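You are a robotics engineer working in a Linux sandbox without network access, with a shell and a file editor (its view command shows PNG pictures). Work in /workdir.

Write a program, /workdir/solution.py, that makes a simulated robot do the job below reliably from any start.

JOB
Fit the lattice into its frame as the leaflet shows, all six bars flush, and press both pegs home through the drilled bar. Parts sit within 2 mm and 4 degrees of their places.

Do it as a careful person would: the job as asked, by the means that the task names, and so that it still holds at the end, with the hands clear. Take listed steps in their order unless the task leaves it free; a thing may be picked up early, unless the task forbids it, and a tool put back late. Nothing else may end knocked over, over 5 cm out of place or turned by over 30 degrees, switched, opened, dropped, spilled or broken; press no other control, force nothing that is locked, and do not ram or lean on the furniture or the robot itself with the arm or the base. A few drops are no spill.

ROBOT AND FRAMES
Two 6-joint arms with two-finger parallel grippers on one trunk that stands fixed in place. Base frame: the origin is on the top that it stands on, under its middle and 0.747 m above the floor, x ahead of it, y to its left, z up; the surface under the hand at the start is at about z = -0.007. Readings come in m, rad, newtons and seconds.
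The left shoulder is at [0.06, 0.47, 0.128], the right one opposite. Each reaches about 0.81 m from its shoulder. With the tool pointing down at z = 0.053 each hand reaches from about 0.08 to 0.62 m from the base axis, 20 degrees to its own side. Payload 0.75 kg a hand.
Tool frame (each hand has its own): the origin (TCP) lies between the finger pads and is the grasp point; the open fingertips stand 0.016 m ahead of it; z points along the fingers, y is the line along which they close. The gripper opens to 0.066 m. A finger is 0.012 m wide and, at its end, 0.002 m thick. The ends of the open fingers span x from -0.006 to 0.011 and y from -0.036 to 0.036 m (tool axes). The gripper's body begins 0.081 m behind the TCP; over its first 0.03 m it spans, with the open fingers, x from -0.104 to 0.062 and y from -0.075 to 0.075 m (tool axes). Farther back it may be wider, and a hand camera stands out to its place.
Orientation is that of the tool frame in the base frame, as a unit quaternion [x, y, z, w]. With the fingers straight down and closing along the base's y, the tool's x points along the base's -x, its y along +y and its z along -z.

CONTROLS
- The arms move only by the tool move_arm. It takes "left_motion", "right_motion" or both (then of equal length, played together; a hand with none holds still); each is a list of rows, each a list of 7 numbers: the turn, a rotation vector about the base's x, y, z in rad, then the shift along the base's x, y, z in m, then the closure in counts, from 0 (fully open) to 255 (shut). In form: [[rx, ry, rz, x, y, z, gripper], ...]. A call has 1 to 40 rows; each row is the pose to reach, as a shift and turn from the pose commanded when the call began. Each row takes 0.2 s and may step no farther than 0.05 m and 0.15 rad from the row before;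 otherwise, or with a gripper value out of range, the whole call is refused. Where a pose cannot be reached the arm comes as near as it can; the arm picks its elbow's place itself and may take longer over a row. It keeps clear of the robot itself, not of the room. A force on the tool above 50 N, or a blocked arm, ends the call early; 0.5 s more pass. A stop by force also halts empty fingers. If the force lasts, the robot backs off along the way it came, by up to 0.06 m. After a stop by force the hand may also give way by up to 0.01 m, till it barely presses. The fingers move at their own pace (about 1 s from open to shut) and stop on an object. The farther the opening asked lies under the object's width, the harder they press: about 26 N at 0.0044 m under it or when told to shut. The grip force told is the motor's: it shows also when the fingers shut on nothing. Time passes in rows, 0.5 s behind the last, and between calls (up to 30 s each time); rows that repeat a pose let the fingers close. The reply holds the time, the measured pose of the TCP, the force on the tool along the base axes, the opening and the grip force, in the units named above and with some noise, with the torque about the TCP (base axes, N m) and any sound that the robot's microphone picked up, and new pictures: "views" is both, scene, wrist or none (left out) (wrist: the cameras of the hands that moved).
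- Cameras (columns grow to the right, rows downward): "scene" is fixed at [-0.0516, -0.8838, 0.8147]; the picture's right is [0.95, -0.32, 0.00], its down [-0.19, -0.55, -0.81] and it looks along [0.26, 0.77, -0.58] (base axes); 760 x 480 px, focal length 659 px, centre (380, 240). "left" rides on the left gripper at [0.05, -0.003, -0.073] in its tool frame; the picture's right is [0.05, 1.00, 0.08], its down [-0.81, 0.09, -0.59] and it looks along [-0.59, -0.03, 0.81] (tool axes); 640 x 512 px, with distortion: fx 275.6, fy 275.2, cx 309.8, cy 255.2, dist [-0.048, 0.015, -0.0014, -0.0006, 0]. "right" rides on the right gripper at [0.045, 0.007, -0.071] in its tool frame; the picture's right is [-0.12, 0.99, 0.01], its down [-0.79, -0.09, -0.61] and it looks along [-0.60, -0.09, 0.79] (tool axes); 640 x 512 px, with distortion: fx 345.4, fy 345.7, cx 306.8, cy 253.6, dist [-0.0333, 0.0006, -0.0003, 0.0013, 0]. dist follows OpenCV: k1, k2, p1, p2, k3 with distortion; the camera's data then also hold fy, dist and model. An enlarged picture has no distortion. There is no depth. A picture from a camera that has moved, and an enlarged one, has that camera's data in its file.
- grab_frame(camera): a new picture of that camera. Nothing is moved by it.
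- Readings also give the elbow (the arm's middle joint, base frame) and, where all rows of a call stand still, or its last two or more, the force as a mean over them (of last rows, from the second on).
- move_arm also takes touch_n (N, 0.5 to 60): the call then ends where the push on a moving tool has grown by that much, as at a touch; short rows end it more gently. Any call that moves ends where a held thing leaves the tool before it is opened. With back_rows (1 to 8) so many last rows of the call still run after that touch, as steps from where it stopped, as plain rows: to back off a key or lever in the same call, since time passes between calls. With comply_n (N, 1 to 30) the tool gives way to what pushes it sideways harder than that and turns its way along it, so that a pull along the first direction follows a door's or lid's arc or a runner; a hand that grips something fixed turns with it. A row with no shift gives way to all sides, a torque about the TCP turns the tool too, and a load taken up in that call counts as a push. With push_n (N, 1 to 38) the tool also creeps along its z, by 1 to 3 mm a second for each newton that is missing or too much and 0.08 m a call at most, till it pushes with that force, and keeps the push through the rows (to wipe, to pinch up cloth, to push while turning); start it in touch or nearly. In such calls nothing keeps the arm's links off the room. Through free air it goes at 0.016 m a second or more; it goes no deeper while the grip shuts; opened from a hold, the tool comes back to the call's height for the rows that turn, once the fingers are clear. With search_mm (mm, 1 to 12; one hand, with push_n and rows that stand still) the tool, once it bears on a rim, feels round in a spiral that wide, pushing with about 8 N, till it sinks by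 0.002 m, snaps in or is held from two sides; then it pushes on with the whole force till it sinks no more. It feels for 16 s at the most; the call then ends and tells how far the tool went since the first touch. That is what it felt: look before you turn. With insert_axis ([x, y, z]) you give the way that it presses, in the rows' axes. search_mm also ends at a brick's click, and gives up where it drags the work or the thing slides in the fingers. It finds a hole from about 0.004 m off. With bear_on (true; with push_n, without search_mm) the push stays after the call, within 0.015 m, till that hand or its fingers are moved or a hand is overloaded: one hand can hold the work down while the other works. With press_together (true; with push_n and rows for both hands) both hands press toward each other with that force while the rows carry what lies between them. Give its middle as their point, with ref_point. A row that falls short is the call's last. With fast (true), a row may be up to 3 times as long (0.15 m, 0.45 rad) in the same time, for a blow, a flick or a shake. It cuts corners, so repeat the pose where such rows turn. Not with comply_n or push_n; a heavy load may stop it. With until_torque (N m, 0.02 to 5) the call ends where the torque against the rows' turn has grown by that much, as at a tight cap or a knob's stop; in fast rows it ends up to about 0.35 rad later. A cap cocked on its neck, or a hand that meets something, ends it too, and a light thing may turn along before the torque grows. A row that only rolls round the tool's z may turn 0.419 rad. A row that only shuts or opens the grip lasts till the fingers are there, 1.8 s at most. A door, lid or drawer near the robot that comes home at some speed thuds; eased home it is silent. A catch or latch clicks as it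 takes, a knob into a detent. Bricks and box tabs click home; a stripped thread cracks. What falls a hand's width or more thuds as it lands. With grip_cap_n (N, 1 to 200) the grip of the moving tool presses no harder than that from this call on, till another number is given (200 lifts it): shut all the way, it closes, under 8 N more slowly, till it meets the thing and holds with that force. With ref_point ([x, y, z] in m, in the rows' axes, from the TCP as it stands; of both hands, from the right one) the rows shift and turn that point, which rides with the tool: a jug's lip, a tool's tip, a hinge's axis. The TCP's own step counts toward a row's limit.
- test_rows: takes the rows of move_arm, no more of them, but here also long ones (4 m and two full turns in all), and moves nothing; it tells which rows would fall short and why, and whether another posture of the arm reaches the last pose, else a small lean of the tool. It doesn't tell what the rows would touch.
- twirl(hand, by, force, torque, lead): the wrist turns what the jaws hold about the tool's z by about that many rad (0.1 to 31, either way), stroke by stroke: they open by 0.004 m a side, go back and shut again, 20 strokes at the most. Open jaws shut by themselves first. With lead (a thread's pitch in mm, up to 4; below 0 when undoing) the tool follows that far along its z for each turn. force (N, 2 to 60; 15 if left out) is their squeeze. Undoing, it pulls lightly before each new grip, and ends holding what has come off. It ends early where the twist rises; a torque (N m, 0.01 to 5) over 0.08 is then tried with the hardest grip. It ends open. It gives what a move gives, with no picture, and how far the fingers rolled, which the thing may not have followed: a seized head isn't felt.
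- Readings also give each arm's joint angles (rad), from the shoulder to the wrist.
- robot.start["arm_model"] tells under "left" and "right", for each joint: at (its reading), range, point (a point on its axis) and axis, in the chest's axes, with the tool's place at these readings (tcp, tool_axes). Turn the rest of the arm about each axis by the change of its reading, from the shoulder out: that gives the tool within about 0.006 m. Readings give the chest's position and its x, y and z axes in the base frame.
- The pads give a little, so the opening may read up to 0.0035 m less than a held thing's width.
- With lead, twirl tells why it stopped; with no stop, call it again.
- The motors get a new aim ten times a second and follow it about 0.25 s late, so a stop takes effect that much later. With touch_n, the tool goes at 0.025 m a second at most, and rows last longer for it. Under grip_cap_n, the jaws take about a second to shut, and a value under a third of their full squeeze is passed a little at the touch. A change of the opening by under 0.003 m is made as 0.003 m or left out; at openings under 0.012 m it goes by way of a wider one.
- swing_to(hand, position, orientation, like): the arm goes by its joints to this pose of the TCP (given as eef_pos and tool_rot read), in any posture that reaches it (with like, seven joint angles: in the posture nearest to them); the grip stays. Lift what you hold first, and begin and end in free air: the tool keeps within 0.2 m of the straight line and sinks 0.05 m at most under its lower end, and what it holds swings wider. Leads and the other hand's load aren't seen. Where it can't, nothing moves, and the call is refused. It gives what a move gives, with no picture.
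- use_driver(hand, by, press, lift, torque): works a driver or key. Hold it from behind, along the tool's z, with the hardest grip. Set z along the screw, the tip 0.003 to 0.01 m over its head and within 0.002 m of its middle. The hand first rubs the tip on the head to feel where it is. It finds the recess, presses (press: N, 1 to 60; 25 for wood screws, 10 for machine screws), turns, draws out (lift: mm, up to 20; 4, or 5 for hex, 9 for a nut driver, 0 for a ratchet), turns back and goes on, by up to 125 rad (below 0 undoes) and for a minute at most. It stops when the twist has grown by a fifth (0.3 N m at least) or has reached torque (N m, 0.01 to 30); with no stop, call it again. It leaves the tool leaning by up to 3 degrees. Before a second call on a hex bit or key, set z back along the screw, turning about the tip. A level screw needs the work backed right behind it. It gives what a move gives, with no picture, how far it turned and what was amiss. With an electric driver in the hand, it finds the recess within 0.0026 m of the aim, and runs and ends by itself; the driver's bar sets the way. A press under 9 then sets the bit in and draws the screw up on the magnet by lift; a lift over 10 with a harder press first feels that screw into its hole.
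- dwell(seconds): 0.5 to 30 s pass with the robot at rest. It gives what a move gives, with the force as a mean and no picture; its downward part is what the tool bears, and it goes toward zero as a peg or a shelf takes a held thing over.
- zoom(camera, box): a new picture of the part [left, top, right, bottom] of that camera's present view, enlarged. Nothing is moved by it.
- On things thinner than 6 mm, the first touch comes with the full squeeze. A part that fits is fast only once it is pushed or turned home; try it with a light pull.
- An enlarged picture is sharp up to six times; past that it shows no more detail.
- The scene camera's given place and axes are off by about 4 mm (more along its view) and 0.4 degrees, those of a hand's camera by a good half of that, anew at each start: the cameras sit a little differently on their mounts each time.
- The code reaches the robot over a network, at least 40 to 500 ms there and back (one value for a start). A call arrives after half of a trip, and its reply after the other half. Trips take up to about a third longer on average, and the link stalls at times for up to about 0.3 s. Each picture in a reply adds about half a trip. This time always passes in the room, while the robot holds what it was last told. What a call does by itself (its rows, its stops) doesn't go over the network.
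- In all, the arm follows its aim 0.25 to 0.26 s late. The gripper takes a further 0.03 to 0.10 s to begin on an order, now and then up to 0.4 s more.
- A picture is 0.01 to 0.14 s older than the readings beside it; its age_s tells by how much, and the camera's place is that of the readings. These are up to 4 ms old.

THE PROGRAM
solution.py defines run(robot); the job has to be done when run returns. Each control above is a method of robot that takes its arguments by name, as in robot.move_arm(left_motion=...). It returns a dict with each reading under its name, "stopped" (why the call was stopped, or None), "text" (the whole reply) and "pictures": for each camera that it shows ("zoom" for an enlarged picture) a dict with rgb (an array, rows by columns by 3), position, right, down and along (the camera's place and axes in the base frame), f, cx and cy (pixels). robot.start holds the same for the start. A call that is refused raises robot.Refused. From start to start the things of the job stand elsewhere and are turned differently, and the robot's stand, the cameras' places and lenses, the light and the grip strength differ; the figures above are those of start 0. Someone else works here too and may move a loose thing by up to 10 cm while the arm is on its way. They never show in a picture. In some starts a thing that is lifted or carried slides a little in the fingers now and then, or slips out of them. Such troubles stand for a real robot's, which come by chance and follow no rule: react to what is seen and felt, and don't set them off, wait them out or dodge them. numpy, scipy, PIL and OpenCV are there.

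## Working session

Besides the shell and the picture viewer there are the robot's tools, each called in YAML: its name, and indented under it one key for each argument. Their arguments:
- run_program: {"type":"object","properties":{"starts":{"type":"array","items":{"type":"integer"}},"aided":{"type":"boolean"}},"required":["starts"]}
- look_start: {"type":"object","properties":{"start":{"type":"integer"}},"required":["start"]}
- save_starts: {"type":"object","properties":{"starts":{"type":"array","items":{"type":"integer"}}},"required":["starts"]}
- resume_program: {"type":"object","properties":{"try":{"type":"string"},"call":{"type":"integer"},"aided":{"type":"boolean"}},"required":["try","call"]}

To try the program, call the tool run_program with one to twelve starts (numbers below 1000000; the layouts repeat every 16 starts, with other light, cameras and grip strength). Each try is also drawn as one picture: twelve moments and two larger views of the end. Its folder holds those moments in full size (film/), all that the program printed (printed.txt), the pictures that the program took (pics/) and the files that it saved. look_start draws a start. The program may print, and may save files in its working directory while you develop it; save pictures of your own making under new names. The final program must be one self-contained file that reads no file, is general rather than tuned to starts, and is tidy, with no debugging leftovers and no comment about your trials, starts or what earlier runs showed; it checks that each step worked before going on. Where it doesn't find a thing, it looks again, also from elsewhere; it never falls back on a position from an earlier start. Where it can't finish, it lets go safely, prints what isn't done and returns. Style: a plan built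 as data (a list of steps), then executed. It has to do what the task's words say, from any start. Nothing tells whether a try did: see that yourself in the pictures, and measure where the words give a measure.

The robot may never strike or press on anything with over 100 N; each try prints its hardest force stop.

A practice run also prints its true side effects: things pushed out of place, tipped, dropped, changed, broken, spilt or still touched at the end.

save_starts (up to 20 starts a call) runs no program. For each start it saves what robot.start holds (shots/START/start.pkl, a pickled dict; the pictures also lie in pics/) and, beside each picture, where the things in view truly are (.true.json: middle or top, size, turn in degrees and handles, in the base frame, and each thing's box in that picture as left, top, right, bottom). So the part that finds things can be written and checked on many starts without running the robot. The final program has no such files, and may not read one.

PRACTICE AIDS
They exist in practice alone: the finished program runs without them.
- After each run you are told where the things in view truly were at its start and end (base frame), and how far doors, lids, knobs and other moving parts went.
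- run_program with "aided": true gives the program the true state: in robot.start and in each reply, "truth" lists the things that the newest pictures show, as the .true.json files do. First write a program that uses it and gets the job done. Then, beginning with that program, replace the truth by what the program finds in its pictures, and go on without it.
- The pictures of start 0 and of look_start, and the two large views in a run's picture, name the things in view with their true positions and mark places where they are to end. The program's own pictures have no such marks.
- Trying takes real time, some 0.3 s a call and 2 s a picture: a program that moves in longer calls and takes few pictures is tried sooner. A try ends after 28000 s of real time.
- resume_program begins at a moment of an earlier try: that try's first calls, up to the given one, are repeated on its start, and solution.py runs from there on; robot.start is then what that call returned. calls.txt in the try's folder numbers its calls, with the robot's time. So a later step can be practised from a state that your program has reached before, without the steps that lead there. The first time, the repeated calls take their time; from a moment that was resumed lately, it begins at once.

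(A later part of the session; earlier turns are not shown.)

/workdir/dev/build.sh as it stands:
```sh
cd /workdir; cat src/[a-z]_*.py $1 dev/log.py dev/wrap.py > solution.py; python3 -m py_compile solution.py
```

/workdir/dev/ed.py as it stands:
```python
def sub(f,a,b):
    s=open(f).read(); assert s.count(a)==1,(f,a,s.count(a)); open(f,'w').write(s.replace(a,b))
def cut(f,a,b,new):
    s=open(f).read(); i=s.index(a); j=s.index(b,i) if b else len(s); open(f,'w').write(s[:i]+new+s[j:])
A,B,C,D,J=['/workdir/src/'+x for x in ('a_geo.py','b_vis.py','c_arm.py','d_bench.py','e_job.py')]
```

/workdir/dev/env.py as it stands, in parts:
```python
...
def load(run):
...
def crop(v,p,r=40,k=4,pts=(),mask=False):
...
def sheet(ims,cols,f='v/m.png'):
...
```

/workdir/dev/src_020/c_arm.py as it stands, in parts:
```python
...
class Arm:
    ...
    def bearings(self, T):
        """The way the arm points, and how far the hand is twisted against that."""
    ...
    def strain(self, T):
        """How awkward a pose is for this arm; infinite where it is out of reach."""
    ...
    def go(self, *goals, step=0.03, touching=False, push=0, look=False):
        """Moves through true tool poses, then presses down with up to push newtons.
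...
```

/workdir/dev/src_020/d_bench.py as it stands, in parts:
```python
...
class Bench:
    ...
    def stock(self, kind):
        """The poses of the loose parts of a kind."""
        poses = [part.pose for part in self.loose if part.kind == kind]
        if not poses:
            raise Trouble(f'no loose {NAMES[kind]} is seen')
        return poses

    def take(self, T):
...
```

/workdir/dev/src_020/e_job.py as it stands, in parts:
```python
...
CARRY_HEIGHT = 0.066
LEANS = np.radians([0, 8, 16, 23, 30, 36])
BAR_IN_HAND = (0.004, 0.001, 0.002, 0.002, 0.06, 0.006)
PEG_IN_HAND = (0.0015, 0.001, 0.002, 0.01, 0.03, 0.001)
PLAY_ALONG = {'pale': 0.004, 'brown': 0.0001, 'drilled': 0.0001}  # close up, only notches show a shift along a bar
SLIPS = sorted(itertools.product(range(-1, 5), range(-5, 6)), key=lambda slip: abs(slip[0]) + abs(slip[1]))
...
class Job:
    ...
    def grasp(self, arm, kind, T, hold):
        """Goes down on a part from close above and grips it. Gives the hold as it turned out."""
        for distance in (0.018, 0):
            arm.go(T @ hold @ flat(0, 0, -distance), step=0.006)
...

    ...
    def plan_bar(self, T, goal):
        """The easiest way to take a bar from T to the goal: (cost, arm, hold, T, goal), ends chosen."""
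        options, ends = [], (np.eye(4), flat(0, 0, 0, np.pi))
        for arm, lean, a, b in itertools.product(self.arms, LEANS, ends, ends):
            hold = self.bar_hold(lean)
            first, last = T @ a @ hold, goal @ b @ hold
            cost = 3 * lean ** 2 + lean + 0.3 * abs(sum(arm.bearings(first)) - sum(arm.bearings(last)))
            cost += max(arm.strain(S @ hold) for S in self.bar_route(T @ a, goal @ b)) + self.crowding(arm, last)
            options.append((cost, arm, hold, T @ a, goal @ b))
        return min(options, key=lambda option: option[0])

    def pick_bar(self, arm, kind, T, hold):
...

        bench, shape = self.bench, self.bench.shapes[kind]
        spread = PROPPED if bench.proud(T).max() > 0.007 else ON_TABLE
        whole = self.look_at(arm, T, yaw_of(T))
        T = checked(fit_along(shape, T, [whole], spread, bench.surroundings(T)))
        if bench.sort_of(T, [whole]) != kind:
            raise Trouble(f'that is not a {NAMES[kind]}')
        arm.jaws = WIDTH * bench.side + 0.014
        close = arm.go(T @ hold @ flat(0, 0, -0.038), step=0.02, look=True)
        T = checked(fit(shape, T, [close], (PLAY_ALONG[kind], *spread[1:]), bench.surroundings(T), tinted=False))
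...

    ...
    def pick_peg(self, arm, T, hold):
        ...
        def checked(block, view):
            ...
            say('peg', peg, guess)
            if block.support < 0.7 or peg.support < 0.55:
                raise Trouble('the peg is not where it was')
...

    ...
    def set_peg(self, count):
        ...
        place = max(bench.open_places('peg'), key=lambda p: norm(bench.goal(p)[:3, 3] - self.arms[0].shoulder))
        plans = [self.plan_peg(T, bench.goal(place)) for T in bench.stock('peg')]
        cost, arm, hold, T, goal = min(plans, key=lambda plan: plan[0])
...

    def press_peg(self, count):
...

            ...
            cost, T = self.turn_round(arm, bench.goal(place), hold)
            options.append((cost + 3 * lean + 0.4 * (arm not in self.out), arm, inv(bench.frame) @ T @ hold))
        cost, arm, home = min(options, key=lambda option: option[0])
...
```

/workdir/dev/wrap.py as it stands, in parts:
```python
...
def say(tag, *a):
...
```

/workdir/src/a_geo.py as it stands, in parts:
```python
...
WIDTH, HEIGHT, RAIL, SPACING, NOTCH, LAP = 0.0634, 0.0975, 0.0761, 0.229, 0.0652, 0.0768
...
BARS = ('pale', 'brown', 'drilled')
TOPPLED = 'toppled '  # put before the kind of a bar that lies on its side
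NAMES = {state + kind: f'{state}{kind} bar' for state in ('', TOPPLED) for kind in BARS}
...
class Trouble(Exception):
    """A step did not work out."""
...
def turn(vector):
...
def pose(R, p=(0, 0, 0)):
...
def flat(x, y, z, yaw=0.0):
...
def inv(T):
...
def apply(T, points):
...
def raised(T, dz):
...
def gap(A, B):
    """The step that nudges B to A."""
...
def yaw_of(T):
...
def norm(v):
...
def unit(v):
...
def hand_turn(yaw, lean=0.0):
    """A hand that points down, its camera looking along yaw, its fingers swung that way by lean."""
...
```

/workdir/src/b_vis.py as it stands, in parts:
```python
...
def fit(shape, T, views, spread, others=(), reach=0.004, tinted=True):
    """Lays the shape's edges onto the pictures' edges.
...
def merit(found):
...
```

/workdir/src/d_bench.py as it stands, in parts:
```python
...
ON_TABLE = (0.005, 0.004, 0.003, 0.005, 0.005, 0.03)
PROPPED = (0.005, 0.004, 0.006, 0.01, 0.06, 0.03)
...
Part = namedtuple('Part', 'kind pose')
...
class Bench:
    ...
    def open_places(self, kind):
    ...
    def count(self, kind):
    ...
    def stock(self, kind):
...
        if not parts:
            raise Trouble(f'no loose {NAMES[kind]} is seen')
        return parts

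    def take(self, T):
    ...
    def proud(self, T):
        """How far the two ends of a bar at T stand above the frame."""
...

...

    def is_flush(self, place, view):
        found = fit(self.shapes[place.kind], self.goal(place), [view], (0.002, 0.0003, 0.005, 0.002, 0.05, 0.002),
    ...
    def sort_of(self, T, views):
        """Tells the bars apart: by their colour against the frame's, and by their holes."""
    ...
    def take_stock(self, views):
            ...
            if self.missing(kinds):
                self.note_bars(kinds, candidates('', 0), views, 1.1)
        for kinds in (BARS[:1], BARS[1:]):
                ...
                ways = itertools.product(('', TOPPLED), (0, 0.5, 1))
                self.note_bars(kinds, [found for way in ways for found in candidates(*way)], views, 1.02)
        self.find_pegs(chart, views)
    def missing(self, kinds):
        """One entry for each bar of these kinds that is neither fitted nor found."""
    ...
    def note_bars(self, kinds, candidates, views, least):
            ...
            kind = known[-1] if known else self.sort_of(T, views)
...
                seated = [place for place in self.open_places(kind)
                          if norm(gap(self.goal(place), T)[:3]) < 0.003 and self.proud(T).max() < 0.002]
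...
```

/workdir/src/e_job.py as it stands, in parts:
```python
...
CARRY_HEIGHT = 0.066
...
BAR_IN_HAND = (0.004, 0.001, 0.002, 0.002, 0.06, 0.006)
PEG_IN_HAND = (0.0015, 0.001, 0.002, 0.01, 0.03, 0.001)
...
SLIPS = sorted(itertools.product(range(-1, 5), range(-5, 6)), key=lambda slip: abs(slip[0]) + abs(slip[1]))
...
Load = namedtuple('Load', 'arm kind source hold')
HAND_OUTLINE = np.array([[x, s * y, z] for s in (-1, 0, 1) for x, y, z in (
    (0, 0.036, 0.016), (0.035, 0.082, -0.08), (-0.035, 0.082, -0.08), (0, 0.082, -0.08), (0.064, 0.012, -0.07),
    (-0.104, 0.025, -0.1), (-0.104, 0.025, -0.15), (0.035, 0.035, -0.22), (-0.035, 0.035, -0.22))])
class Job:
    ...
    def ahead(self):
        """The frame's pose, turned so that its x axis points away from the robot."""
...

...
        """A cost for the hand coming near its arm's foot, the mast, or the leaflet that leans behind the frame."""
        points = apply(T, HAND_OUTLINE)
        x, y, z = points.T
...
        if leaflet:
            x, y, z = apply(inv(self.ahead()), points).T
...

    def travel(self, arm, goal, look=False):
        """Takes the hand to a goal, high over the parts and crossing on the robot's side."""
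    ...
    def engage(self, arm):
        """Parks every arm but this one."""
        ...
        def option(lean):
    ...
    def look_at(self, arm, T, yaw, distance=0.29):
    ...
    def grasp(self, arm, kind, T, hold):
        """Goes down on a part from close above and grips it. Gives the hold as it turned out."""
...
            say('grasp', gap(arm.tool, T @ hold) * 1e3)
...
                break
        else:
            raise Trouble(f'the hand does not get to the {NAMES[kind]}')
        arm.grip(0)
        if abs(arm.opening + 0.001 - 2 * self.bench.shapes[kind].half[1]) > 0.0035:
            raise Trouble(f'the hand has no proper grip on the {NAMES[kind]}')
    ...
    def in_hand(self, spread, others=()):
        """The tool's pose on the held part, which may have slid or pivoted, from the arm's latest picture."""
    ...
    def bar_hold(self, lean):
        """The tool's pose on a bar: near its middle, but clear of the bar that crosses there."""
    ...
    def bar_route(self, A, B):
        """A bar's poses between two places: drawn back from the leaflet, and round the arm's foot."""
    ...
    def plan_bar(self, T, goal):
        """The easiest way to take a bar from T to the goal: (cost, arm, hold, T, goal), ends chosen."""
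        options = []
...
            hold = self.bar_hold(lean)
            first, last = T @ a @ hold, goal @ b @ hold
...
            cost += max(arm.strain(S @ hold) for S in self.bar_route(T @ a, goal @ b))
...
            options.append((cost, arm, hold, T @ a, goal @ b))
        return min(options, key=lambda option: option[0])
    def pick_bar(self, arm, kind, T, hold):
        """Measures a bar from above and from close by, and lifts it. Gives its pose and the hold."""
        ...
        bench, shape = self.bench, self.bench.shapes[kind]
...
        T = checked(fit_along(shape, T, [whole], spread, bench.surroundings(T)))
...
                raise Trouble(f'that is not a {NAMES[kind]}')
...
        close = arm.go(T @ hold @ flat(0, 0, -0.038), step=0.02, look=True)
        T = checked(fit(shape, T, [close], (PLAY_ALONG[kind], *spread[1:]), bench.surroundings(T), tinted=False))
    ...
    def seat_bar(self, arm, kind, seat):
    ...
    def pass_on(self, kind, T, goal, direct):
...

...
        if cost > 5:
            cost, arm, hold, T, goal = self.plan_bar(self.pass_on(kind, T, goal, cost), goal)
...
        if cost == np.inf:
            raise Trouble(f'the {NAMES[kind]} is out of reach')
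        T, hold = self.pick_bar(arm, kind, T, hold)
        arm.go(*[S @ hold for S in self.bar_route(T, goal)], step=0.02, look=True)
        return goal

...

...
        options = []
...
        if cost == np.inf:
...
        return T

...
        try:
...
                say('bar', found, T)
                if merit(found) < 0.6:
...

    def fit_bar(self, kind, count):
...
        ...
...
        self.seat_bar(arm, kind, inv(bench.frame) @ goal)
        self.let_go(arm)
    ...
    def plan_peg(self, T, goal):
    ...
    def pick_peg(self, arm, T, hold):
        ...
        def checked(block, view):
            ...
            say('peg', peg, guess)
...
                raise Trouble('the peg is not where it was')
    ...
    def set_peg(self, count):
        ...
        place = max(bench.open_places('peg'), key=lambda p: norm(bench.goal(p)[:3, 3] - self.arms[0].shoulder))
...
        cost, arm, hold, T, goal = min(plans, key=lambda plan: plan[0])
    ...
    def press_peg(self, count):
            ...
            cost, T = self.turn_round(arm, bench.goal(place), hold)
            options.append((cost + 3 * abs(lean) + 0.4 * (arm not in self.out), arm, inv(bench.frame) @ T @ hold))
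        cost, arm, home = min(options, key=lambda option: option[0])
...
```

```bash
cd /workdir && PYTHONPATH=dev python3 - <<'E'
from ed import *
sub(D,"views, 1.12)","views, 1.1)")
sub(D,"views, 1.0)","views, 1.02)")
sub(D,"""            if state and kind in kinds:
                kind = missing[0]
            if kind in missing and rating > least:
""","""            if kind in kinds and rating > least:
                kind = kind if kind in missing else missing[0]
""")
sub(D,'''        """The poses of the loose parts of a kind."""
        poses = [part.pose for part in self.loose if part.kind == kind]
        if not poses:
            raise Trouble(f'no loose {NAMES[kind]} is seen')
        return poses
''','''        """The loose parts of a kind, upright or toppled."""
        parts = [part for part in self.loose if kind in part.kind]
        if not parts:
            raise Trouble(f'no loose {NAMES[kind]} is seen')
        return parts
''')
sub(J,"plans = [self.plan_peg(T, bench.goal(place)) for T in bench.stock('peg')]","plans = [self.plan_peg(part.pose, bench.goal(place)) for part in bench.stock('peg')]")
sub(J,"LEANS = np.radians([0, 8, 16, 23, 30, 36])","LEANS = np.radians([-16, -8, 0, 8, 16, 23, 30, 36])")
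sub(J,"PLAY_ALONG = {'pale': 0.004, 'brown': 0.0001, 'drilled': 0.0001}  # close up, only notches show a shift along a bar",
      "PLAY_ALONG = dict.fromkeys(NAMES, 0.004) | {'brown': 0.0001, 'drilled': 0.0001}  # only notches show a shift along a bar")
cut(J,"        for distance in (0.018, 0):","        arm.grip(0)\n",'''        arm.go(T @ hold @ flat(0, 0, -0.018), step=0.006)
        for near_enough in (0.003, 0.004, 0.005):
            arm.go(T @ hold, step=0.006)
            say('grasp', gap(arm.tool, T @ hold) * 1e3)
            if norm(gap(arm.tool, T @ hold)[:3]) < near_enough:
                break
        else:
            raise Trouble(f'the hand does not get to the {NAMES[kind]}')
''')
sub(J,"""            cost = 3 * lean ** 2 + lean + 0.3 * abs(sum(arm.bearings(first)) - sum(arm.bearings(last)))
            cost += max(arm.strain(S @ hold) for S in self.bar_route(T @ a, goal @ b)) + self.crowding(arm, last)
""","""            cost = 3 * lean ** 2 + abs(lean) + 0.3 * abs(sum(arm.bearings(first)) - sum(arm.bearings(last)))
            cost += max(arm.strain(S @ hold) for S in self.bar_route(T @ a, goal @ b))
            cost += self.crowding(arm, last) + 2 * self.crowding(arm, first, leaflet=False)
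""")
cut(J,"    def crowding(","    def travel(",'''    def crowding(self, arm, T, leaflet=True):
        """A cost for the hand coming near its arm's foot, the mast, or the leaflet that leans behind the frame."""
        points = apply(T, HAND_OUTLINE)
        x, y, z = points.T
        room = [(points - arm.shoulder) @ unit((T[:3, 3] - arm.shoulder) * [1, 1, 0]) - 0.05 + (z > 0.18),
                np.hypot(x + 0.25 * np.maximum(z - 0.08, 0), y) - np.interp(z, (0.05, 0.12), (0.05, 0.025))]
        if leaflet:
            x, y, z = apply(inv(self.ahead()), points).T
            room.append(np.maximum.reduce([self.bench.side / 2 + 0.04 + 0.45 * z - x, np.abs(y) - 0.3, z - 0.27]))
        return (max(0, 0.04 - np.min(room)) / 0.015) ** 2

''')
sub(J,"options.append((cost + 3 * lean + 0.4","options.append((cost + 3 * abs(lean) + 0.4")
sub(J,"""        whole = self.look_at(arm, T, yaw_of(T))
""","""        whole = self.look_at(arm, T, yaw_of(T @ hold))
""")
sub(J,"""        if bench.sort_of(T, [whole]) != kind:
            raise Trouble(f'that is not a {NAMES[kind]}')
        arm.jaws = WIDTH * bench.side + 0.014
""","""        if kind in BARS:
            bench.examined.append(Part(bench.sort_of(T, [whole]), T))
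            if bench.examined[-1].kind != kind:
                raise Trouble(f'that is not a {NAMES[kind]}')
        arm.jaws = 2 * shape.half[1] + 0.014
""")
sub(J,"""            if block.support < 0.7 or peg.support < 0.55:""","""            if block.support < 0.7 or view is not whole and peg.support < 0.55:""")
cut(J,"    def fit_bar(","        self.seat_bar(arm, kind, inv",'''    def fetch_bar(self, kind, T, goal):
        """Picks an upright bar and carries it over its goal. Gives the goal, turned as the bar is."""
        cost, arm, hold, T, goal = self.plan_bar(T, goal)
        if cost > 5:
            cost, arm, hold, T, goal = self.plan_bar(self.pass_on(kind, T, goal, cost), goal)
        say('plan', kind, arm.name, round(cost, 2), np.degrees(np.arcsin(hold[0, 2])).round(), np.degrees([yaw_of(T), yaw_of(goal)]))
        if cost == np.inf:
            raise Trouble(f'the {NAMES[kind]} is out of reach')
        T, hold = self.pick_bar(arm, kind, T, hold)
        arm.go(*[S @ hold for S in self.bar_route(T, goal)], step=0.02, look=True)
        return goal

    def effort(self, arm, T):
        return arm.strain(T) + self.crowding(arm, T)

    def meeting_place(self, grips):
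        """Where two hands best hold a bar together. grips are their (arm, hold) pairs."""
        options = []
        for x, y, yaw, roll in itertools.product((0.21, 0.25, 0.29), (-0.06, 0, 0.06), (55, 90, 125), (-55, -35, 35, 55)):
            T = flat(x, y, 0.15, grips[0][0].sign * np.radians(yaw)) @ pose(turn([np.radians(roll), 0, 0]))
            if all((T @ hold)[2, 2] < -0.3 for _, hold in grips):
                options.append((sum(self.effort(arm, T @ hold @ flat(0, 0, -back))
                                    for arm, hold in grips for back in (0, 0.09)), T))
        cost, T = min(options, key=lambda option: option[0])
        say('meet', round(cost, 2), T[:3, 3], np.degrees(Rotation.from_matrix(T[:3, :3]).as_euler('xyz')))
        if cost == np.inf:
            raise Trouble('the hands cannot meet')
        return T

    def take_over(self, taker, kind, T, hold):
        """Takes the bar that the other hand holds at T."""
        giver, shape = self.load.arm, self.bench.shapes[kind]
        self.out, taker.jaws = [giver, taker], 0.045
        try:
            for distance, spread in ((0.09, (0.004, 0.008, 0.008, 0.02, 0.06, 0.06)), (0.04, (0.001, *PROPPED[1:]))):
                view = taker.go(T @ hold @ flat(0, 0, -distance), look=True)
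                found = max((fit(shape, T @ flat(0, y, 0), [view], spread, reach=0.008, tinted=False)
                             for y in (0, -0.006, 0.006)), key=merit)
                say('bar', found, T)
                if merit(found) < 0.6:
                    raise Trouble(f'the {NAMES[kind]} is not seen in the other hand')
                T = found.pose
            self.load = Load(taker, kind, raised(self.load.source, 0.004), self.grasp(taker, kind, T, hold))
        finally:
            idle = giver if self.load.arm is taker else taker
            idle.grip(0.045)
            idle.go(idle.tool @ flat(0, 0, -0.08), step=0.015)
            self.engage(self.load.arm)

    def fetch_toppled_bar(self, kind, T, goal):
        """Picks a bar that lies on its side, passes it to the other hand the right way up, and carries it over its goal."""
        bench, picks, fits = self.bench, [], []
        for arm, lean, end in itertools.product(self.arms, LEANS[LEANS > 0.2], ENDS):
            hold = end @ pose(hand_turn(0, lean), [-0.17 * bench.side, 0, WIDTH * bench.side / 2 + 0.005])
            picks.append((self.effort(arm, T @ hold) + lean, arm, hold, end))
            fits.append((self.effort(arm, goal @ end @ self.bar_hold(lean)) + lean, arm, self.bar_hold(lean), goal @ end))
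        first, giver, grip, end = min(picks, key=lambda option: option[0])
        second, taker, hold, goal = min((option for option in fits if option[1] is not giver), key=lambda option: option[0])
        say('plan', 'toppled', giver.name, round(first + second, 2), np.degrees(np.arcsin(hold[0, 2])).round())
        if first + second == np.inf:
            raise Trouble(f'the {NAMES[TOPPLED + kind]} is out of reach')
        upright = pose(turn([-np.pi / 2, 0, 0])) @ end @ ENDS[1]
        meeting = self.meeting_place([(giver, inv(upright) @ grip), (taker, hold)])
        T, grip = self.pick_bar(giver, TOPPLED + kind, T, grip)
        way = self.bar_route(T, meeting)[:-1]
        giver.go(*[S @ grip for S in way + [raised(way[-1], 0.05), meeting @ inv(upright)]], step=0.02, look=True)
        self.take_over(taker, kind, giver.tool @ inv(self.in_hand(BAR_IN_HAND)) @ upright, hold)
        taker.go(*[raised(goal, z) @ self.load.hold for z in (2 * CARRY_HEIGHT, CARRY_HEIGHT)], step=0.02, look=True)
        return goal

    def fit_bar(self, kind, count):
        """Fits a bar of this kind, so that count of them are in. Fallen bars come first, then the leftmost."""
        bench = self.bench
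        if bench.count(kind) >= count:
            return
        state, T = max(bench.stock(kind), key=lambda p: p.pose[1, 3] + 2 * (p.kind != kind or bench.is_propped(p.pose)))
        side, fetch = (1, self.fetch_bar) if state == kind else (-np.sign(T[1, 3]), self.fetch_toppled_bar)
        place = max(bench.open_places(kind), key=lambda p: side * bench.goal(p)[1, 3])
        goal = fetch(kind, T, bench.goal(place))
        arm = self.load.arm
''')
sub(J,"spread = PROPPED if bench.proud(T).max() > 0.007 else ON_TABLE","spread = PROPPED if bench.is_propped(T) else ON_TABLE")
sub(D,"    def is_flush(",'''    def is_propped(self, T):
        return self.proud(T).max() > 0.007

    def is_flush(''')
sub(J,"""        options, ends = [], (np.eye(4), flat(0, 0, 0, np.pi))
        for arm, lean, a, b in itertools.product(self.arms, LEANS, ends, ends):""","""        options = []
        for arm, lean, a, b in itertools.product(self.arms, LEANS, ENDS, ENDS):""")
sub(J,"BAR_IN_HAND = ","ENDS = (np.eye(4), flat(0, 0, 0, np.pi))\nBAR_IN_HAND = ")
E
sh dev/build.sh; python3 --version
```

```text
Python 3.13.15
```

run_program:
  starts: [18,25]
  aided: true

```text
start 18: the program ran to its end; ended at 696 s after 270 calls; force stops 0; side effects: none; picture: runs/021_start18/film.png
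truly, at the start (base frame, m): lattice frame middle [0.251, 0.013, 0.008], turned -72.0 degrees; pale lattice bar middle [0.22, 0.18, 0.008], turned 18.0 degrees; pale lattice bar middle [0.412, -0.248, 0.008], turned -175.0 degrees; pale lattice bar middle [0.31, -0.179, 0.008], turned 9.0 degrees; brown lattice bar middle [0.203, 0.233, 0.008], turned 22.0 degrees; drilled lattice bar middle [0.301, -0.131, 0.008], turned 14.0 degrees; brown lattice bar middle [0.064, 0.272, 0.008], turned -176.0 degrees; dark peg middle [0.206, 0.359, 0.024], turned -152.0 degrees; dark peg middle [0.246, 0.363, 0.024], turned -109.0 degrees; guide bar middle [0.476, -0.517, 0.004], turned -78.0 degrees; brass spacer middle [0.389, -0.32, 0.007], turned -124.0 degrees; peg block middle [0.226, 0.361, 0.006], turned 6.0 degrees; short rail blank middle [0.263, -0.595, 0.008], turned -95.0 degrees; brass spacer middle [0.297, -0.304, 0.007], turned -90.0 degrees; drill jig leaflet middle [0.677, -0.487, 0.136], turned -76.0 degrees; bush block middle [0.455, -0.773, 0.006], turned 14.0 degrees
truly, at the end (base frame, m): lattice frame middle [0.253, 0.013, 0.008], turned -72.0 degrees; pale lattice bar middle [0.236, 0.065, 0.008], turned 19.0 degrees; pale lattice bar middle [0.27, -0.039, 0.008], turned -161.0 degrees; pale lattice bar middle [0.253, 0.013, 0.008], turned 19.0 degrees; brown lattice bar middle [0.201, -0.004, 0.008], turned 108.0 degrees; drilled lattice bar middle [0.253, 0.013, 0.008], turned 108.0 degrees; brown lattice bar middle [0.304, 0.03, 0.008], turned 108.0 degrees; dark peg middle [0.281, -0.088, 0.03], turned -141.0 degrees; dark peg middle [0.246, 0.364, 0.024], turned -109.0 degrees; peg block middle [0.226, 0.362, 0.006], turned 6.0 degrees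; short rail blank middle [0.263, -0.595, 0.008], turned -95.0 degrees; brass spacer middle [0.297, -0.304, 0.007], turned -90.0 degrees; brass spacer middle [0.389, -0.32, 0.007], turned -124.0 degrees; red wedge middle [0.116, 0.617, 0.023], turned -73.0 degrees; guide bar middle [0.476, -0.517, 0.004], turned -78.0 degrees; drill jig leaflet middle [0.677, -0.487, 0.136], turned -76.0 degrees
Trying to fit the first pale bar: the left arm stopped: stopped in row 4 (left hand): the held thing left the tool; the commanded pose is now the measured one
Trying to press the first peg home: the peg is not home
Trying to press the first peg home: the peg is not home
Trying to press the first peg home: the peg is not home
Trying to press the first peg home: the peg is not home
Trying to press the first peg home: the peg is not home
Not done: press the first peg home; set the second peg; press the second peg home; check that all bars are flush

start 25: the program ran to its end; ended at 549 s after 193 calls; force stops 0; side effects: none; picture: runs/021_start25/film.png
truly, at the start (base frame, m): lattice frame middle [0.301, 0.058, 0.005], turned -76.0 degrees; pale lattice bar middle [0.281, 0.204, 0.005], turned 10.0 degrees; pale lattice bar middle [0.372, -0.266, 0.005], turned -166.0 degrees; pale lattice bar middle [0.246, 0.307, 0.005], turned 7.0 degrees; brown lattice bar middle [0.257, -0.132, 0.005], turned 22.0 degrees; drilled lattice bar middle [0.326, 0.27, 0.005], turned -163.0 degrees; brown lattice bar middle [0.319, -0.189, 0.005], turned -162.0 degrees; dark peg middle [0.336, 0.433, 0.02], turned 35.0 degrees; dark peg middle [0.371, 0.45, 0.02], turned 148.0 degrees; lattice leaflet middle [0.554, 0.067, 0.124], turned -74.0 degrees;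 brass spacer middle [0.434, -0.349, 0.005], turned -40.0 degrees; brass spacer middle [0.3, -0.386, 0.005], turned -48.0 degrees; peg block middle [0.353, 0.442, 0.003], turned 26.0 degrees
truly, at the end (base frame, m): lattice frame middle [0.3, 0.056, 0.005], turned -76.0 degrees; pale lattice bar middle [0.3, 0.056, 0.005], turned 14.0 degrees; pale lattice bar middle [0.313, 0.005, 0.005], turned -166.0 degrees; pale lattice bar middle [0.288, 0.107, 0.005], turned 14.0 degrees; brown lattice bar middle [0.351, 0.068, 0.005], turned 104.0 degrees; drilled lattice bar middle [0.3, 0.056, 0.005], turned 104.0 degrees; brown lattice bar middle [0.249, 0.043, 0.005], turned -76.0 degrees; dark peg middle [0.326, -0.047, 0.012], turned -19.0 degrees; dark peg middle [0.275, 0.159, 0.012], turned 81.0 degrees; brass spacer middle [0.3, -0.386, 0.005], turned -48.0 degrees; peg block middle [0.352, 0.442, 0.003], turned 28.0 degrees; short rail blank middle [0.29, -0.546, 0.005], turned -73.0 degrees; brass spacer middle [0.434, -0.349, 0.005], turned -40.0 degrees; red wedge middle [0.119, 0.683, 0.02], turned -83.0 degrees; guide bar middle [0.532, -0.495, 0.001], turned -89.0 degrees; bush block middle [0.468, -0.75, 0.004], turned 12.0 degrees
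All steps are done.
```

```bash
cd /workdir && python3 dev/sum.py 021 | cut -c1-260; awk '$1>=43 && $1<=66' runs/021_start18/trace.txt | grep -v 'holes\|candidate b' | cut -c1-100; sed -n '/plan peg/,$p' runs/021_start18/trace.txt | grep -v -e cand -e holes | cut -c1-100 | head -42
```

```text
18: paL0 [27 SLIP row 4] paL0+ paR0+ paR0+ brL0+ brL0+ drR0+ peL18+ prR0(False@1) [171 the peg is not home] prR0(False@2) [194 the peg is not home] prR0(False@5) [218 the peg is not home] prR0(False@2) [241 the peg is not home] prR0(False@4) [265 the peg is no
25: paL0+ paL0+ paR0+ brR23+ brR0+ drL0+ peL18+ prR0(True@12) peL10+ prL0(True@12) DONE
44 bar 0.96/226 [0.6,0.2,-0.2,-0.3,2.,1.3]
45 bar 1.00/198 [-1.,0.3,0.1,0.5,1.8,-0.9]
47 grasp [-1.,0.,1.1,-6.2,5.8,8.7]
50 held 0.91/168 [-0.1,0.,0.1,0.1,-5.5,-2.5]
50 frame 0.91/134 [-0.1,0.3,-0.3,-0.6,-0.1,-0.4]
52 over 1 [0.43,0.61] [-0.6,0.3,-0.3,0.6,4.3,0.5]
53 over 1 [-0.18,-0.03] [-0.1,-0.2,-0.,0.6,4.4,0.4]
54 held 0.97/174 [0.,-0.1,0.2,0.1,-5.8,-0.5]
54 ends [0.05,0.18]
58 frame 0.88/499 [-2.1,-3.9,0.,0.7,0.5,-1.1]
58 CHECK 0.93/228 [0.1,0.1,-0.1,-0.,-0.2,-0.3]
58 plan pale right 0.15 0.0 [9.8,18.1]
60 bar 1.00/234 [0.2,-0.4,0.1,0.9,-0.8,-2.1]
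61 bar 1.00/178 [-0.8,-0.3,0.4,-0.4,1.6,-1.2]
63 grasp [0.4,0.2,-0.4,-1.8,1.1,-2.4]
66 held 0.95/166 [0.2,-0.2,0.1,-0.,-4.7,3.3]
66 frame 0.89/247 [0.3,0.2,0.2,0.9,-2.3,0.3]
144 plan peg left 0.2 18.0 [-38.3,-68.1]
146 block 0.99/81 [0.6,-0.3,1.9,1.3,-1.3,-2.9]
146 peg 0.85/23 [0.3,0.2,0.,0.8,0.6,0.1]
147 block 0.91/86 [-0.1,1.,-0.2,2.4,-2.4,-4.1]
147 peg 0.96/26 [0.1,-0.1,0.2,0.5,0.7,-0.]
149 grasp [1.2,0.,0.1,-3.7,1.,2.7]
152 frame 1.00/217 [0.3,0.6,-0.2,0.8,3.1,-0.4]
152 held 1.00/42 [-0.1,0.,0.3,0.5,-2.2,0.]
154 held 1.00/42 [-0.2,0.,0.1,0.1,-3.,-0.]
154 frame 0.99/172 [0.,-0.,-0.2,-0.4,1.8,0.7]
155 over [1.1,-0.7,7.]
156 over [0.5,0.2,4.9]
157 over [0.59,0.02,1.42]
158 in [-1.5,2.3,-13.4] [-3.4,9.7,1.3]
159 sunk [-0.4,-0.6,-15.9] [-0.6,0.8,11.1]
160 eased 3.7086833434573623 [-1.7,1.5,-3.8]
163 plan press right 0.4 0.0
165 frame 0.78/481 [-1.5,-0.,0.6,-0.8,-3.9,-2.6]
165 dark 0.41
165 peg 0.67/10 [-1.9,-1.3,-0.8,78.9,-114.2,-0.5]
166 frame 0.88/238 [-0.1,0.1,-0.2,-0.3,0.9,-0.6]
167 above [-1.5,3.,14.3,-2.2,-2.8,-1.6]
168 above [-0.2,-0.8,8.7,-13.8,-16.3,-2.9]
169 above [0.1,-0.9,5.6,-16.6,-15.7,-3.3]
170 pressed [0.9,-4.9,-4.7,-22.9,-5.9,-1.8] [-0.8,-1.7,1.9]
171 pressed [0.,0.,-4.7] [-0.8,-1.7,1.9] False
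171 TROUBLE the peg is not home
187 refound 0.91/1764 [0.5,-0.3,-0.6,0.5,-2.1,0.9]
187 plan press right 0.0 0.0
188 frame 0.82/548 [-0.2,0.5,0.7,-1.8,-0.4,-0.2]
188 dark 0.44
188 peg 0.59/13 [2.1,1.5,8.2,-88.1,123.,0.5]
189 frame 0.83/315 [-0.1,-0.,0.3,-0.1,0.9,-0.2]
190 above [0.1,0.5,12.7,3.8,16.8,7.]
191 above [0.1,0.5,10.1,3.6,16.6,6.5]
192 above [-0.4,-0.1,6.6,1.4,20.,-1.2]
193 pressed [-1.3,-1.9,-3.3,-5.,20.2,-2.9] [0.8,0.7,2.4]
194 pressed [0.,0.,-3.3] [0.8,0.7,2.4] False
194 TROUBLE the peg is not home
210 refound 0.91/1865 [0.2,-0.3,-0.5,0.2,-0.3,0.5]
210 plan press right 0.0 0.0
211 frame 0.84/327 [-0.2,-0.,0.,-2.,-0.9,-1.5]
```

```bash
cd /workdir && cat > dev/crops.py <<'E'
from env import *
job,V=load('runs/'+sys.argv[1]); p=np.array(eval(sys.argv[2])); r=int(sys.argv[3]); calls=[int(x) for x in sys.argv[4:]]
sheet([crop(v,p,r=r,k=max(1,150//r)) for v in V if v.call in calls],4)
Lg=[x for x in job.log if x[0]!='note']
for c in calls: print(c,[(x['centre'],x['tilt']) for x in Lg[c][2].get('truth',[]) if x['name']=='dark peg'])
E
python3 dev/crops.py 021_start18 0.283,-0.09,0.03 37 165 166 188 189; python3 dev/calls.py runs/021_start18 157 163 | cut -c1-85
```

```text
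165 [([0.284, -0.087, 0.03], 31), ([0.246, 0.364, 0.024], 0)]
166 [([0.284, -0.087, 0.03], 31), ([0.246, 0.364, 0.024], 0)]
188 [([0.284, -0.087, 0.03], 31), ([0.246, 0.364, 0.024], 0)]
189 [([0.284, -0.087, 0.03], 31), ([0.246, 0.364, 0.024], 0)]
157 l 2 [ 0.  -0.2 -2.2] 255 -> [284.1 -94.4  63.2] [-0.8, 2.9, 2.4] 0.0064 [] {"left
158 l 11 [ -0.2  -0.2 -12.6] 255 -> [282.5 -92.6  48.3] [-3.4, 9.7, 1.3] 0.0067 [] {"
159 l 6 [ -1.1   3.5 -20.4] 255 -> [283.5 -95.   45.9] [-0.6, 0.8, 11.1] 0.0064 [] {"
160 l 2 [ 2.7 -8.4 39.1] 255 -> [283.2 -95.4  49.6] [-1.7, 1.5, -3.8] 0.0064 [] {"lef
161 l 1 [ 0.1 -0.4  1.3] 255 -> [283.6 -96.1  50.5] [0.7, -2.6, -3.7] 0.0064 [] {"lef
162 l 2 [0. 0. 0.] 188 -> [283.5 -95.8  51.3] [0.3, 0.9, -3.6] 0.0174 [] {"left joint
163 l 5 [-2.1  2.2 41.4] 188 -> [282.7 -95.4  90.3] [0.8, -1.9, -3.5] 0.0174 [] {"lef
```

View /workdir/v/m.png

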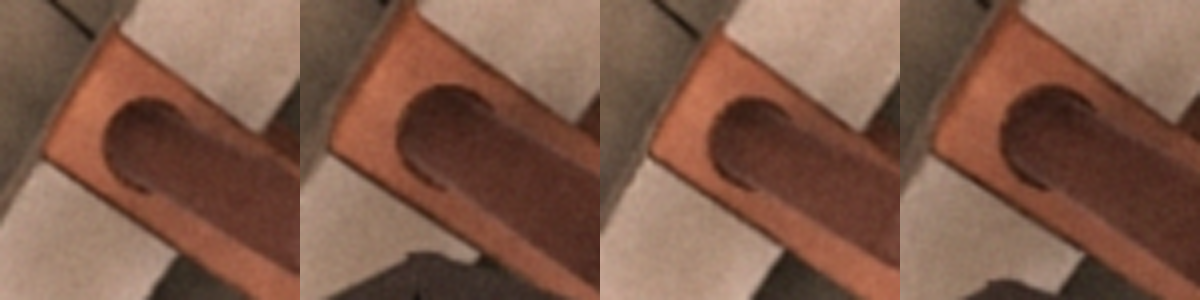

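```bash
cd /workdir && python3 - <<'E'
import pickle
Lg=[x for x in pickle.load(open('runs/021_start18/log.pkl','rb')) if x[0]!='note']
rows=[Lg[k][1]['left_motion'] for k in (160,161,162,163)]
open('solution.py','w').write('''
import numpy as np
ROWS=%r
def show(t,r):
    print(t,np.round(np.array(r['left_eef_pos'])*1e3,1),r['left_ft_force'],r['left_opening'],r.get('heard'),[(x['centre'],x['tilt']) for x in r.get('truth',[]) if x['name'] in('dark peg','drilled lattice bar') and x['centre'][1]<0.2])
def run(robot):
    show('0',robot.grab_frame(camera='left'))
    for k in range(3): show(k,robot.move_arm(left_motion=ROWS[k],views='wrist'))
    last=np.zeros(7)
    for row in ROWS[3]:
        d=np.array(row)-last; last=np.array(row); d[6]=row[6]
        show('up',robot.move_arm(left_motion=[d.tolist()],views='wrist'))
'''%rows)
E
```

```text
(no output)
```

resume_program:
  try: "021_start18"
  call: 159
  aided: true

```text
start 18: the program crashed; ended at 448 s after 1 calls; force stops 0; side effects: lt peg0 is still touched; picture: runs/022_start18/film.png
truly, at the start (base frame, m): lattice frame middle [0.251, 0.013, 0.008], turned -72.0 degrees; pale lattice bar middle [0.22, 0.18, 0.008], turned 18.0 degrees; pale lattice bar middle [0.412, -0.248, 0.008], turned -175.0 degrees; pale lattice bar middle [0.31, -0.179, 0.008], turned 9.0 degrees; brown lattice bar middle [0.203, 0.233, 0.008], turned 22.0 degrees; drilled lattice bar middle [0.301, -0.131, 0.008], turned 14.0 degrees; brown lattice bar middle [0.064, 0.272, 0.008], turned -176.0 degrees; dark peg middle [0.206, 0.359, 0.024], turned -152.0 degrees; dark peg middle [0.246, 0.363, 0.024], turned -109.0 degrees; guide bar middle [0.476, -0.517, 0.004], turned -78.0 degrees; brass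 spacer middle [0.389, -0.32, 0.007], turned -124.0 degrees; peg block middle [0.226, 0.361, 0.006], turned 6.0 degrees; short rail blank middle [0.263, -0.595, 0.008], turned -95.0 degrees; brass spacer middle [0.297, -0.304, 0.007], turned -90.0 degrees; drill jig leaflet middle [0.677, -0.487, 0.136], turned -76.0 degrees; bush block middle [0.455, -0.773, 0.006], turned 14.0 degrees
truly, at the end (base frame, m): lattice frame middle [0.253, 0.013, 0.008], turned -71.0 degrees; pale lattice bar middle [0.236, 0.065, 0.008], turned 19.0 degrees; pale lattice bar middle [0.271, -0.039, 0.008], turned -161.0 degrees; pale lattice bar middle [0.253, 0.013, 0.008], turned 19.0 degrees; brown lattice bar middle [0.201, -0.005, 0.008], turned 109.0 degrees; drilled lattice bar middle [0.253, 0.013, 0.008], turned 109.0 degrees; brown lattice bar middle [0.305, 0.031, 0.008], turned 109.0 degrees; dark peg middle [0.288, -0.091, 0.022], turned -173.0 degrees; brass spacer middle [0.297, -0.304, 0.007], turned -90.0 degrees; brass spacer middle [0.389, -0.32, 0.007], turned -124.0 degrees; short rail blank middle [0.263, -0.595, 0.008], turned -95.0 degrees; lattice leaflet middle [0.552, 0.051, 0.136], turned -77.0 degrees; guide bar middle [0.476, -0.517, 0.004], turned -78.0 degrees; drill jig leaflet middle [0.677, -0.487, 0.136], turned -76.0 degrees; bush block middle [0.455, -0.773, 0.006], turned 14.0 degrees
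Traceback (most recent call last):
  File "solution.py", line 7, in run
    show('0',robot.grab_frame(camera='left'))
    ~~~~^^^^^^^^^^^^^^^^^^^^^^^^^^^^^^^^^^^^^
  File "solution.py", line 5, in show
    print(t,np.round(np.array(r['left_eef_pos'])*1e3,1),r['left_ft_force'],r['left_opening'],r.get('heard'),[(x['centre'],x['tilt']) for x in r.get('truth',[]) if x['name'] in('dark peg','drilled lattice bar') and x['centre'][1]<0.2])
                              ~^^^^^^^^^^^^^^^^
KeyError: 'left_eef_pos'
```

```bash
cd /workdir && sed -i "/grab_frame/d" solution.py
```

```text
(no output)
```

resume_program:
  try: "021_start18"
  call: 159
  aided: true

```text
start 18: the program ran to its end; ended at 456 s after 8 calls; force stops 0; side effects: none; picture: runs/023_start18/film.png
truly, at the start (base frame, m): lattice frame middle [0.251, 0.013, 0.008], turned -72.0 degrees; pale lattice bar middle [0.22, 0.18, 0.008], turned 18.0 degrees; pale lattice bar middle [0.412, -0.248, 0.008], turned -175.0 degrees; pale lattice bar middle [0.31, -0.179, 0.008], turned 9.0 degrees; brown lattice bar middle [0.203, 0.233, 0.008], turned 22.0 degrees; drilled lattice bar middle [0.301, -0.131, 0.008], turned 14.0 degrees; brown lattice bar middle [0.064, 0.272, 0.008], turned -176.0 degrees; dark peg middle [0.206, 0.359, 0.024], turned -152.0 degrees; dark peg middle [0.246, 0.363, 0.024], turned -109.0 degrees; guide bar middle [0.476, -0.517, 0.004], turned -78.0 degrees; brass spacer middle [0.389, -0.32, 0.007], turned -124.0 degrees; peg block middle [0.226, 0.361, 0.006], turned 6.0 degrees; short rail blank middle [0.263, -0.595, 0.008], turned -95.0 degrees; brass spacer middle [0.297, -0.304, 0.007], turned -90.0 degrees; drill jig leaflet middle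 [0.677, -0.487, 0.136], turned -76.0 degrees; bush block middle [0.455, -0.773, 0.006], turned 14.0 degrees
truly, at the end (base frame, m): lattice frame middle [0.253, 0.013, 0.008], turned -71.0 degrees; pale lattice bar middle [0.236, 0.064, 0.008], turned 19.0 degrees; pale lattice bar middle [0.271, -0.039, 0.008], turned -161.0 degrees; pale lattice bar middle [0.253, 0.013, 0.008], turned 19.0 degrees; brown lattice bar middle [0.201, -0.005, 0.008], turned 109.0 degrees; drilled lattice bar middle [0.253, 0.013, 0.008], turned 109.0 degrees; brown lattice bar middle [0.305, 0.03, 0.008], turned 109.0 degrees; dark peg middle [0.288, -0.091, 0.021], turned 151.0 degrees; brass spacer middle [0.297, -0.304, 0.007], turned -90.0 degrees; brass spacer middle [0.389, -0.32, 0.007], turned -124.0 degrees; short rail blank middle [0.263, -0.595, 0.008], turned -95.0 degrees; lattice leaflet middle [0.552, 0.051, 0.136], turned -77.0 degrees; guide bar middle [0.476, -0.517, 0.004], turned -78.0 degrees; drill jig leaflet middle [0.677, -0.487, 0.136], turned -76.0 degrees; bush block middle [0.455, -0.773, 0.006], turned 14.0 degrees
0 [283.6 -95.2  49.7] [-1.1, 1.9, -4.3] 0.0064 None [([0.253, 0.013, 0.008], 0), ([0.288, -0.091, 0.025], 3)]
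1 [283.7 -95.8  50.4] [1.5, -2.7, -2.6] 0.0064 None [([0.253, 0.012, 0.008], 0), ([0.288, -0.092, 0.026], 3)]
2 [283.4 -96.   51.1] [-0.4, 1.2, -3.5] 0.0174 None [([0.253, 0.013, 0.008], 0), ([0.288, -0.091, 0.021], 5)]
up [283.3 -95.   56.6] [0.6, -1.5, -4.7] 0.0174 None [([0.253, 0.013, 0.008], 0), ([0.288, -0.091, 0.021], 5)]
up [283.1 -95.1  64.2] [0.2, -1.0, -3.8] 0.0174 None [([0.253, 0.013, 0.008], 0), ([0.288, -0.091, 0.021], 5)]
up [283.  -95.1  73. ] [0.5, -2.2, -4.5] 0.0174 None [([0.253, 0.013, 0.008], 0), ([0.288, -0.091, 0.021], 5)]
up [283.1 -95.7  81.5] [0.4, -1.6, -5.1] 0.0174 None [([0.253, 0.013, 0.008], 0), ([0.288, -0.091, 0.021], 5)]
up [283.2 -95.5  89.2] [0.5, -1.6, -4.8] 0.0174 None [([0.253, 0.013, 0.008], 0), ([0.288, -0.091, 0.021], 5)]
```

```bash
cd /workdir && cat > solution.py <<'E'
import numpy as np
def show(t,r):
    print(t,np.round(np.array(r['left_eef_pos'])*1e3,1),r['left_ft_force'],r['left_opening'],r.get('heard') or '',[(x['centre'][2],x['tilt'],x['yaw']) for x in r.get('truth',[]) if x['name'] in('dark peg',) and x['centre'][1]<0.2])
def run(robot):
    def dz(d,g=255,n=3):
        v=np.array([0.07,-0.2,1])*d
        return robot.move_arm(left_motion=[[-1.7*d*k/n,-0.7*d*k/n,0,*(v*k/n),g] for k in range(1,n+1)],views='wrist')
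    for k in range(2): show('down',dz(-0.005))
    for k in range(5): show('up',dz(0.007))
    for k in range(2): show('down',dz(-0.0175))
    for k in range(7): show('down',dz(-0.005))
E
python3 - <<'E'
import pickle,glob,numpy as np
Lg=[x for x in pickle.load(open('/workdir/runs/021_start18/log.pkl','rb')) if x[0]!='note']; print(np.round(Lg[160][1]['left_motion'][-1],3))
o=[]
for d in sorted(glob.glob('/workdir/runs/019_start*')+glob.glob('/workdir/runs/020_start*')):
    Lg=pickle.load(open(d+'/log.pkl','rb'))
    for i,(n,kw,r) in enumerate(Lg):
        if 'snap' in str(r.get('heard')): o.append([k['tag'] for m,k,_ in Lg[i:] if m=='note'][0])
import collections; print(collections.Counter(o))
E
```

```text
[-6.30e-02 -2.20e-02  1.00e-03  3.00e-03 -8.00e-03  3.90e-02  2.55e+02]
Counter({'pressed': 31, 'sunk': 5, 'over': 1})
```

resume_program:
  try: "021_start18"
  call: 159
  aided: true

```text
start 18: the program ran to its end; ended at 470 s after 16 calls; force stops 0; side effects: lt high1 is still touched; lt peg0 is still touched; picture: runs/024_start18/film.png
truly, at the start (base frame, m): lattice frame middle [0.251, 0.013, 0.008], turned -72.0 degrees; pale lattice bar middle [0.22, 0.18, 0.008], turned 18.0 degrees; pale lattice bar middle [0.412, -0.248, 0.008], turned -175.0 degrees; pale lattice bar middle [0.31, -0.179, 0.008], turned 9.0 degrees; brown lattice bar middle [0.203, 0.233, 0.008], turned 22.0 degrees; drilled lattice bar middle [0.301, -0.131, 0.008], turned 14.0 degrees; brown lattice bar middle [0.064, 0.272, 0.008], turned -176.0 degrees; dark peg middle [0.206, 0.359, 0.024], turned -152.0 degrees; dark peg middle [0.246, 0.363, 0.024], turned -109.0 degrees; guide bar middle [0.476, -0.517, 0.004], turned -78.0 degrees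; brass spacer middle [0.389, -0.32, 0.007], turned -124.0 degrees; peg block middle [0.226, 0.361, 0.006], turned 6.0 degrees; short rail blank middle [0.263, -0.595, 0.008], turned -95.0 degrees; brass spacer middle [0.297, -0.304, 0.007], turned -90.0 degrees; drill jig leaflet middle [0.677, -0.487, 0.136], turned -76.0 degrees; bush block middle [0.455, -0.773, 0.006], turned 14.0 degrees
truly, at the end (base frame, m): lattice frame middle [0.253, 0.014, 0.008], turned -71.0 degrees; pale lattice bar middle [0.236, 0.066, 0.008], turned 19.0 degrees; pale lattice bar middle [0.27, -0.038, 0.008], turned -161.0 degrees; pale lattice bar middle [0.253, 0.014, 0.008], turned 19.0 degrees; brown lattice bar middle [0.201, -0.004, 0.008], turned 109.0 degrees; drilled lattice bar middle [0.253, 0.014, 0.008], turned 109.0 degrees; brown lattice bar middle [0.305, 0.031, 0.008], turned 109.0 degrees; dark peg middle [0.289, -0.091, 0.018], turned -173.0 degrees; brass spacer middle [0.297, -0.304, 0.007], turned -90.0 degrees; brass spacer middle [0.389, -0.32, 0.007], turned -124.0 degrees; short rail blank middle [0.263, -0.595, 0.008], turned -95.0 degrees; lattice leaflet middle [0.552, 0.051, 0.136], turned -77.0 degrees; guide bar middle [0.476, -0.517, 0.004], turned -78.0 degrees; drill jig leaflet middle [0.677, -0.487, 0.136], turned -76.0 degrees; bush block middle [0.455, -0.773, 0.006], turned 14.0 degrees
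down [283.9 -94.8  44.3] [-3.6, 8.3, 11.9] 0.0064  [(0.02, 3, -173.0)]
down [284.3 -95.8  43.5] [-2.5, 5.3, 13.9] 0.0064  [(0.019, 1, -173.0)]
up [284.3 -95.9  43.5] [-2.9, 6.0, 9.9] 0.0064  [(0.019, 1, -173.0)]
up [284.2 -95.7  43.5] [1.4, -5.0, 10.7] 0.0064  [(0.019, 1, -173.0)]
up [284.1 -95.4  43.6] [2.8, -8.9, 6.2] 0.0064  [(0.019, 1, -173.0)]
up [283.2 -93.4  43.7] [-4.2, 8.2, -1.0] 0.0064  [(0.019, 0, -173.0)]
up [283.3 -94.2  43.8] [0.6, -3.2, -1.5] 0.0064  [(0.02, 0, -173.0)]
down [283.5 -94.7  43.6] [-3.3, 8.2, 3.9] 0.0064  [(0.02, 0, -173.0)]
down [283.8 -95.4  43.3] [0.4, -0.8, 15.9] 0.0067  [(0.019, 1, -173.0)]
down [284.2 -96.3  42.7] [-0.9, 2.9, 18.2] 0.0064  [(0.019, 3, -173.0)]
down [284.1 -96.4  41. ] [-3.5, 7.9, 18.6] 0.0067  [(0.019, 3, -173.0)]
down [284.1 -96.5  40.7] [-2.5, 6.4, 22.3] 0.0064  [(0.019, 3, -173.0)]
down [284.1 -96.6  40.5] [-5.2, 11.7, 22.7] 0.0064  [(0.019, 3, -173.0)]
down [284.2 -96.8  40.2] [-0.5, 1.8, 30.3] 0.0064  [(0.019, 3, -173.0)]
down [284.2 -96.8  40.2] [-6.8, 16.4, 27.8] 0.0064  [(0.018, 3, -173.0)]
down [284.2 -97.   40.1] [-8.0, 17.9, 30.5] 0.0064  [(0.018, 4, -173.0)]
```

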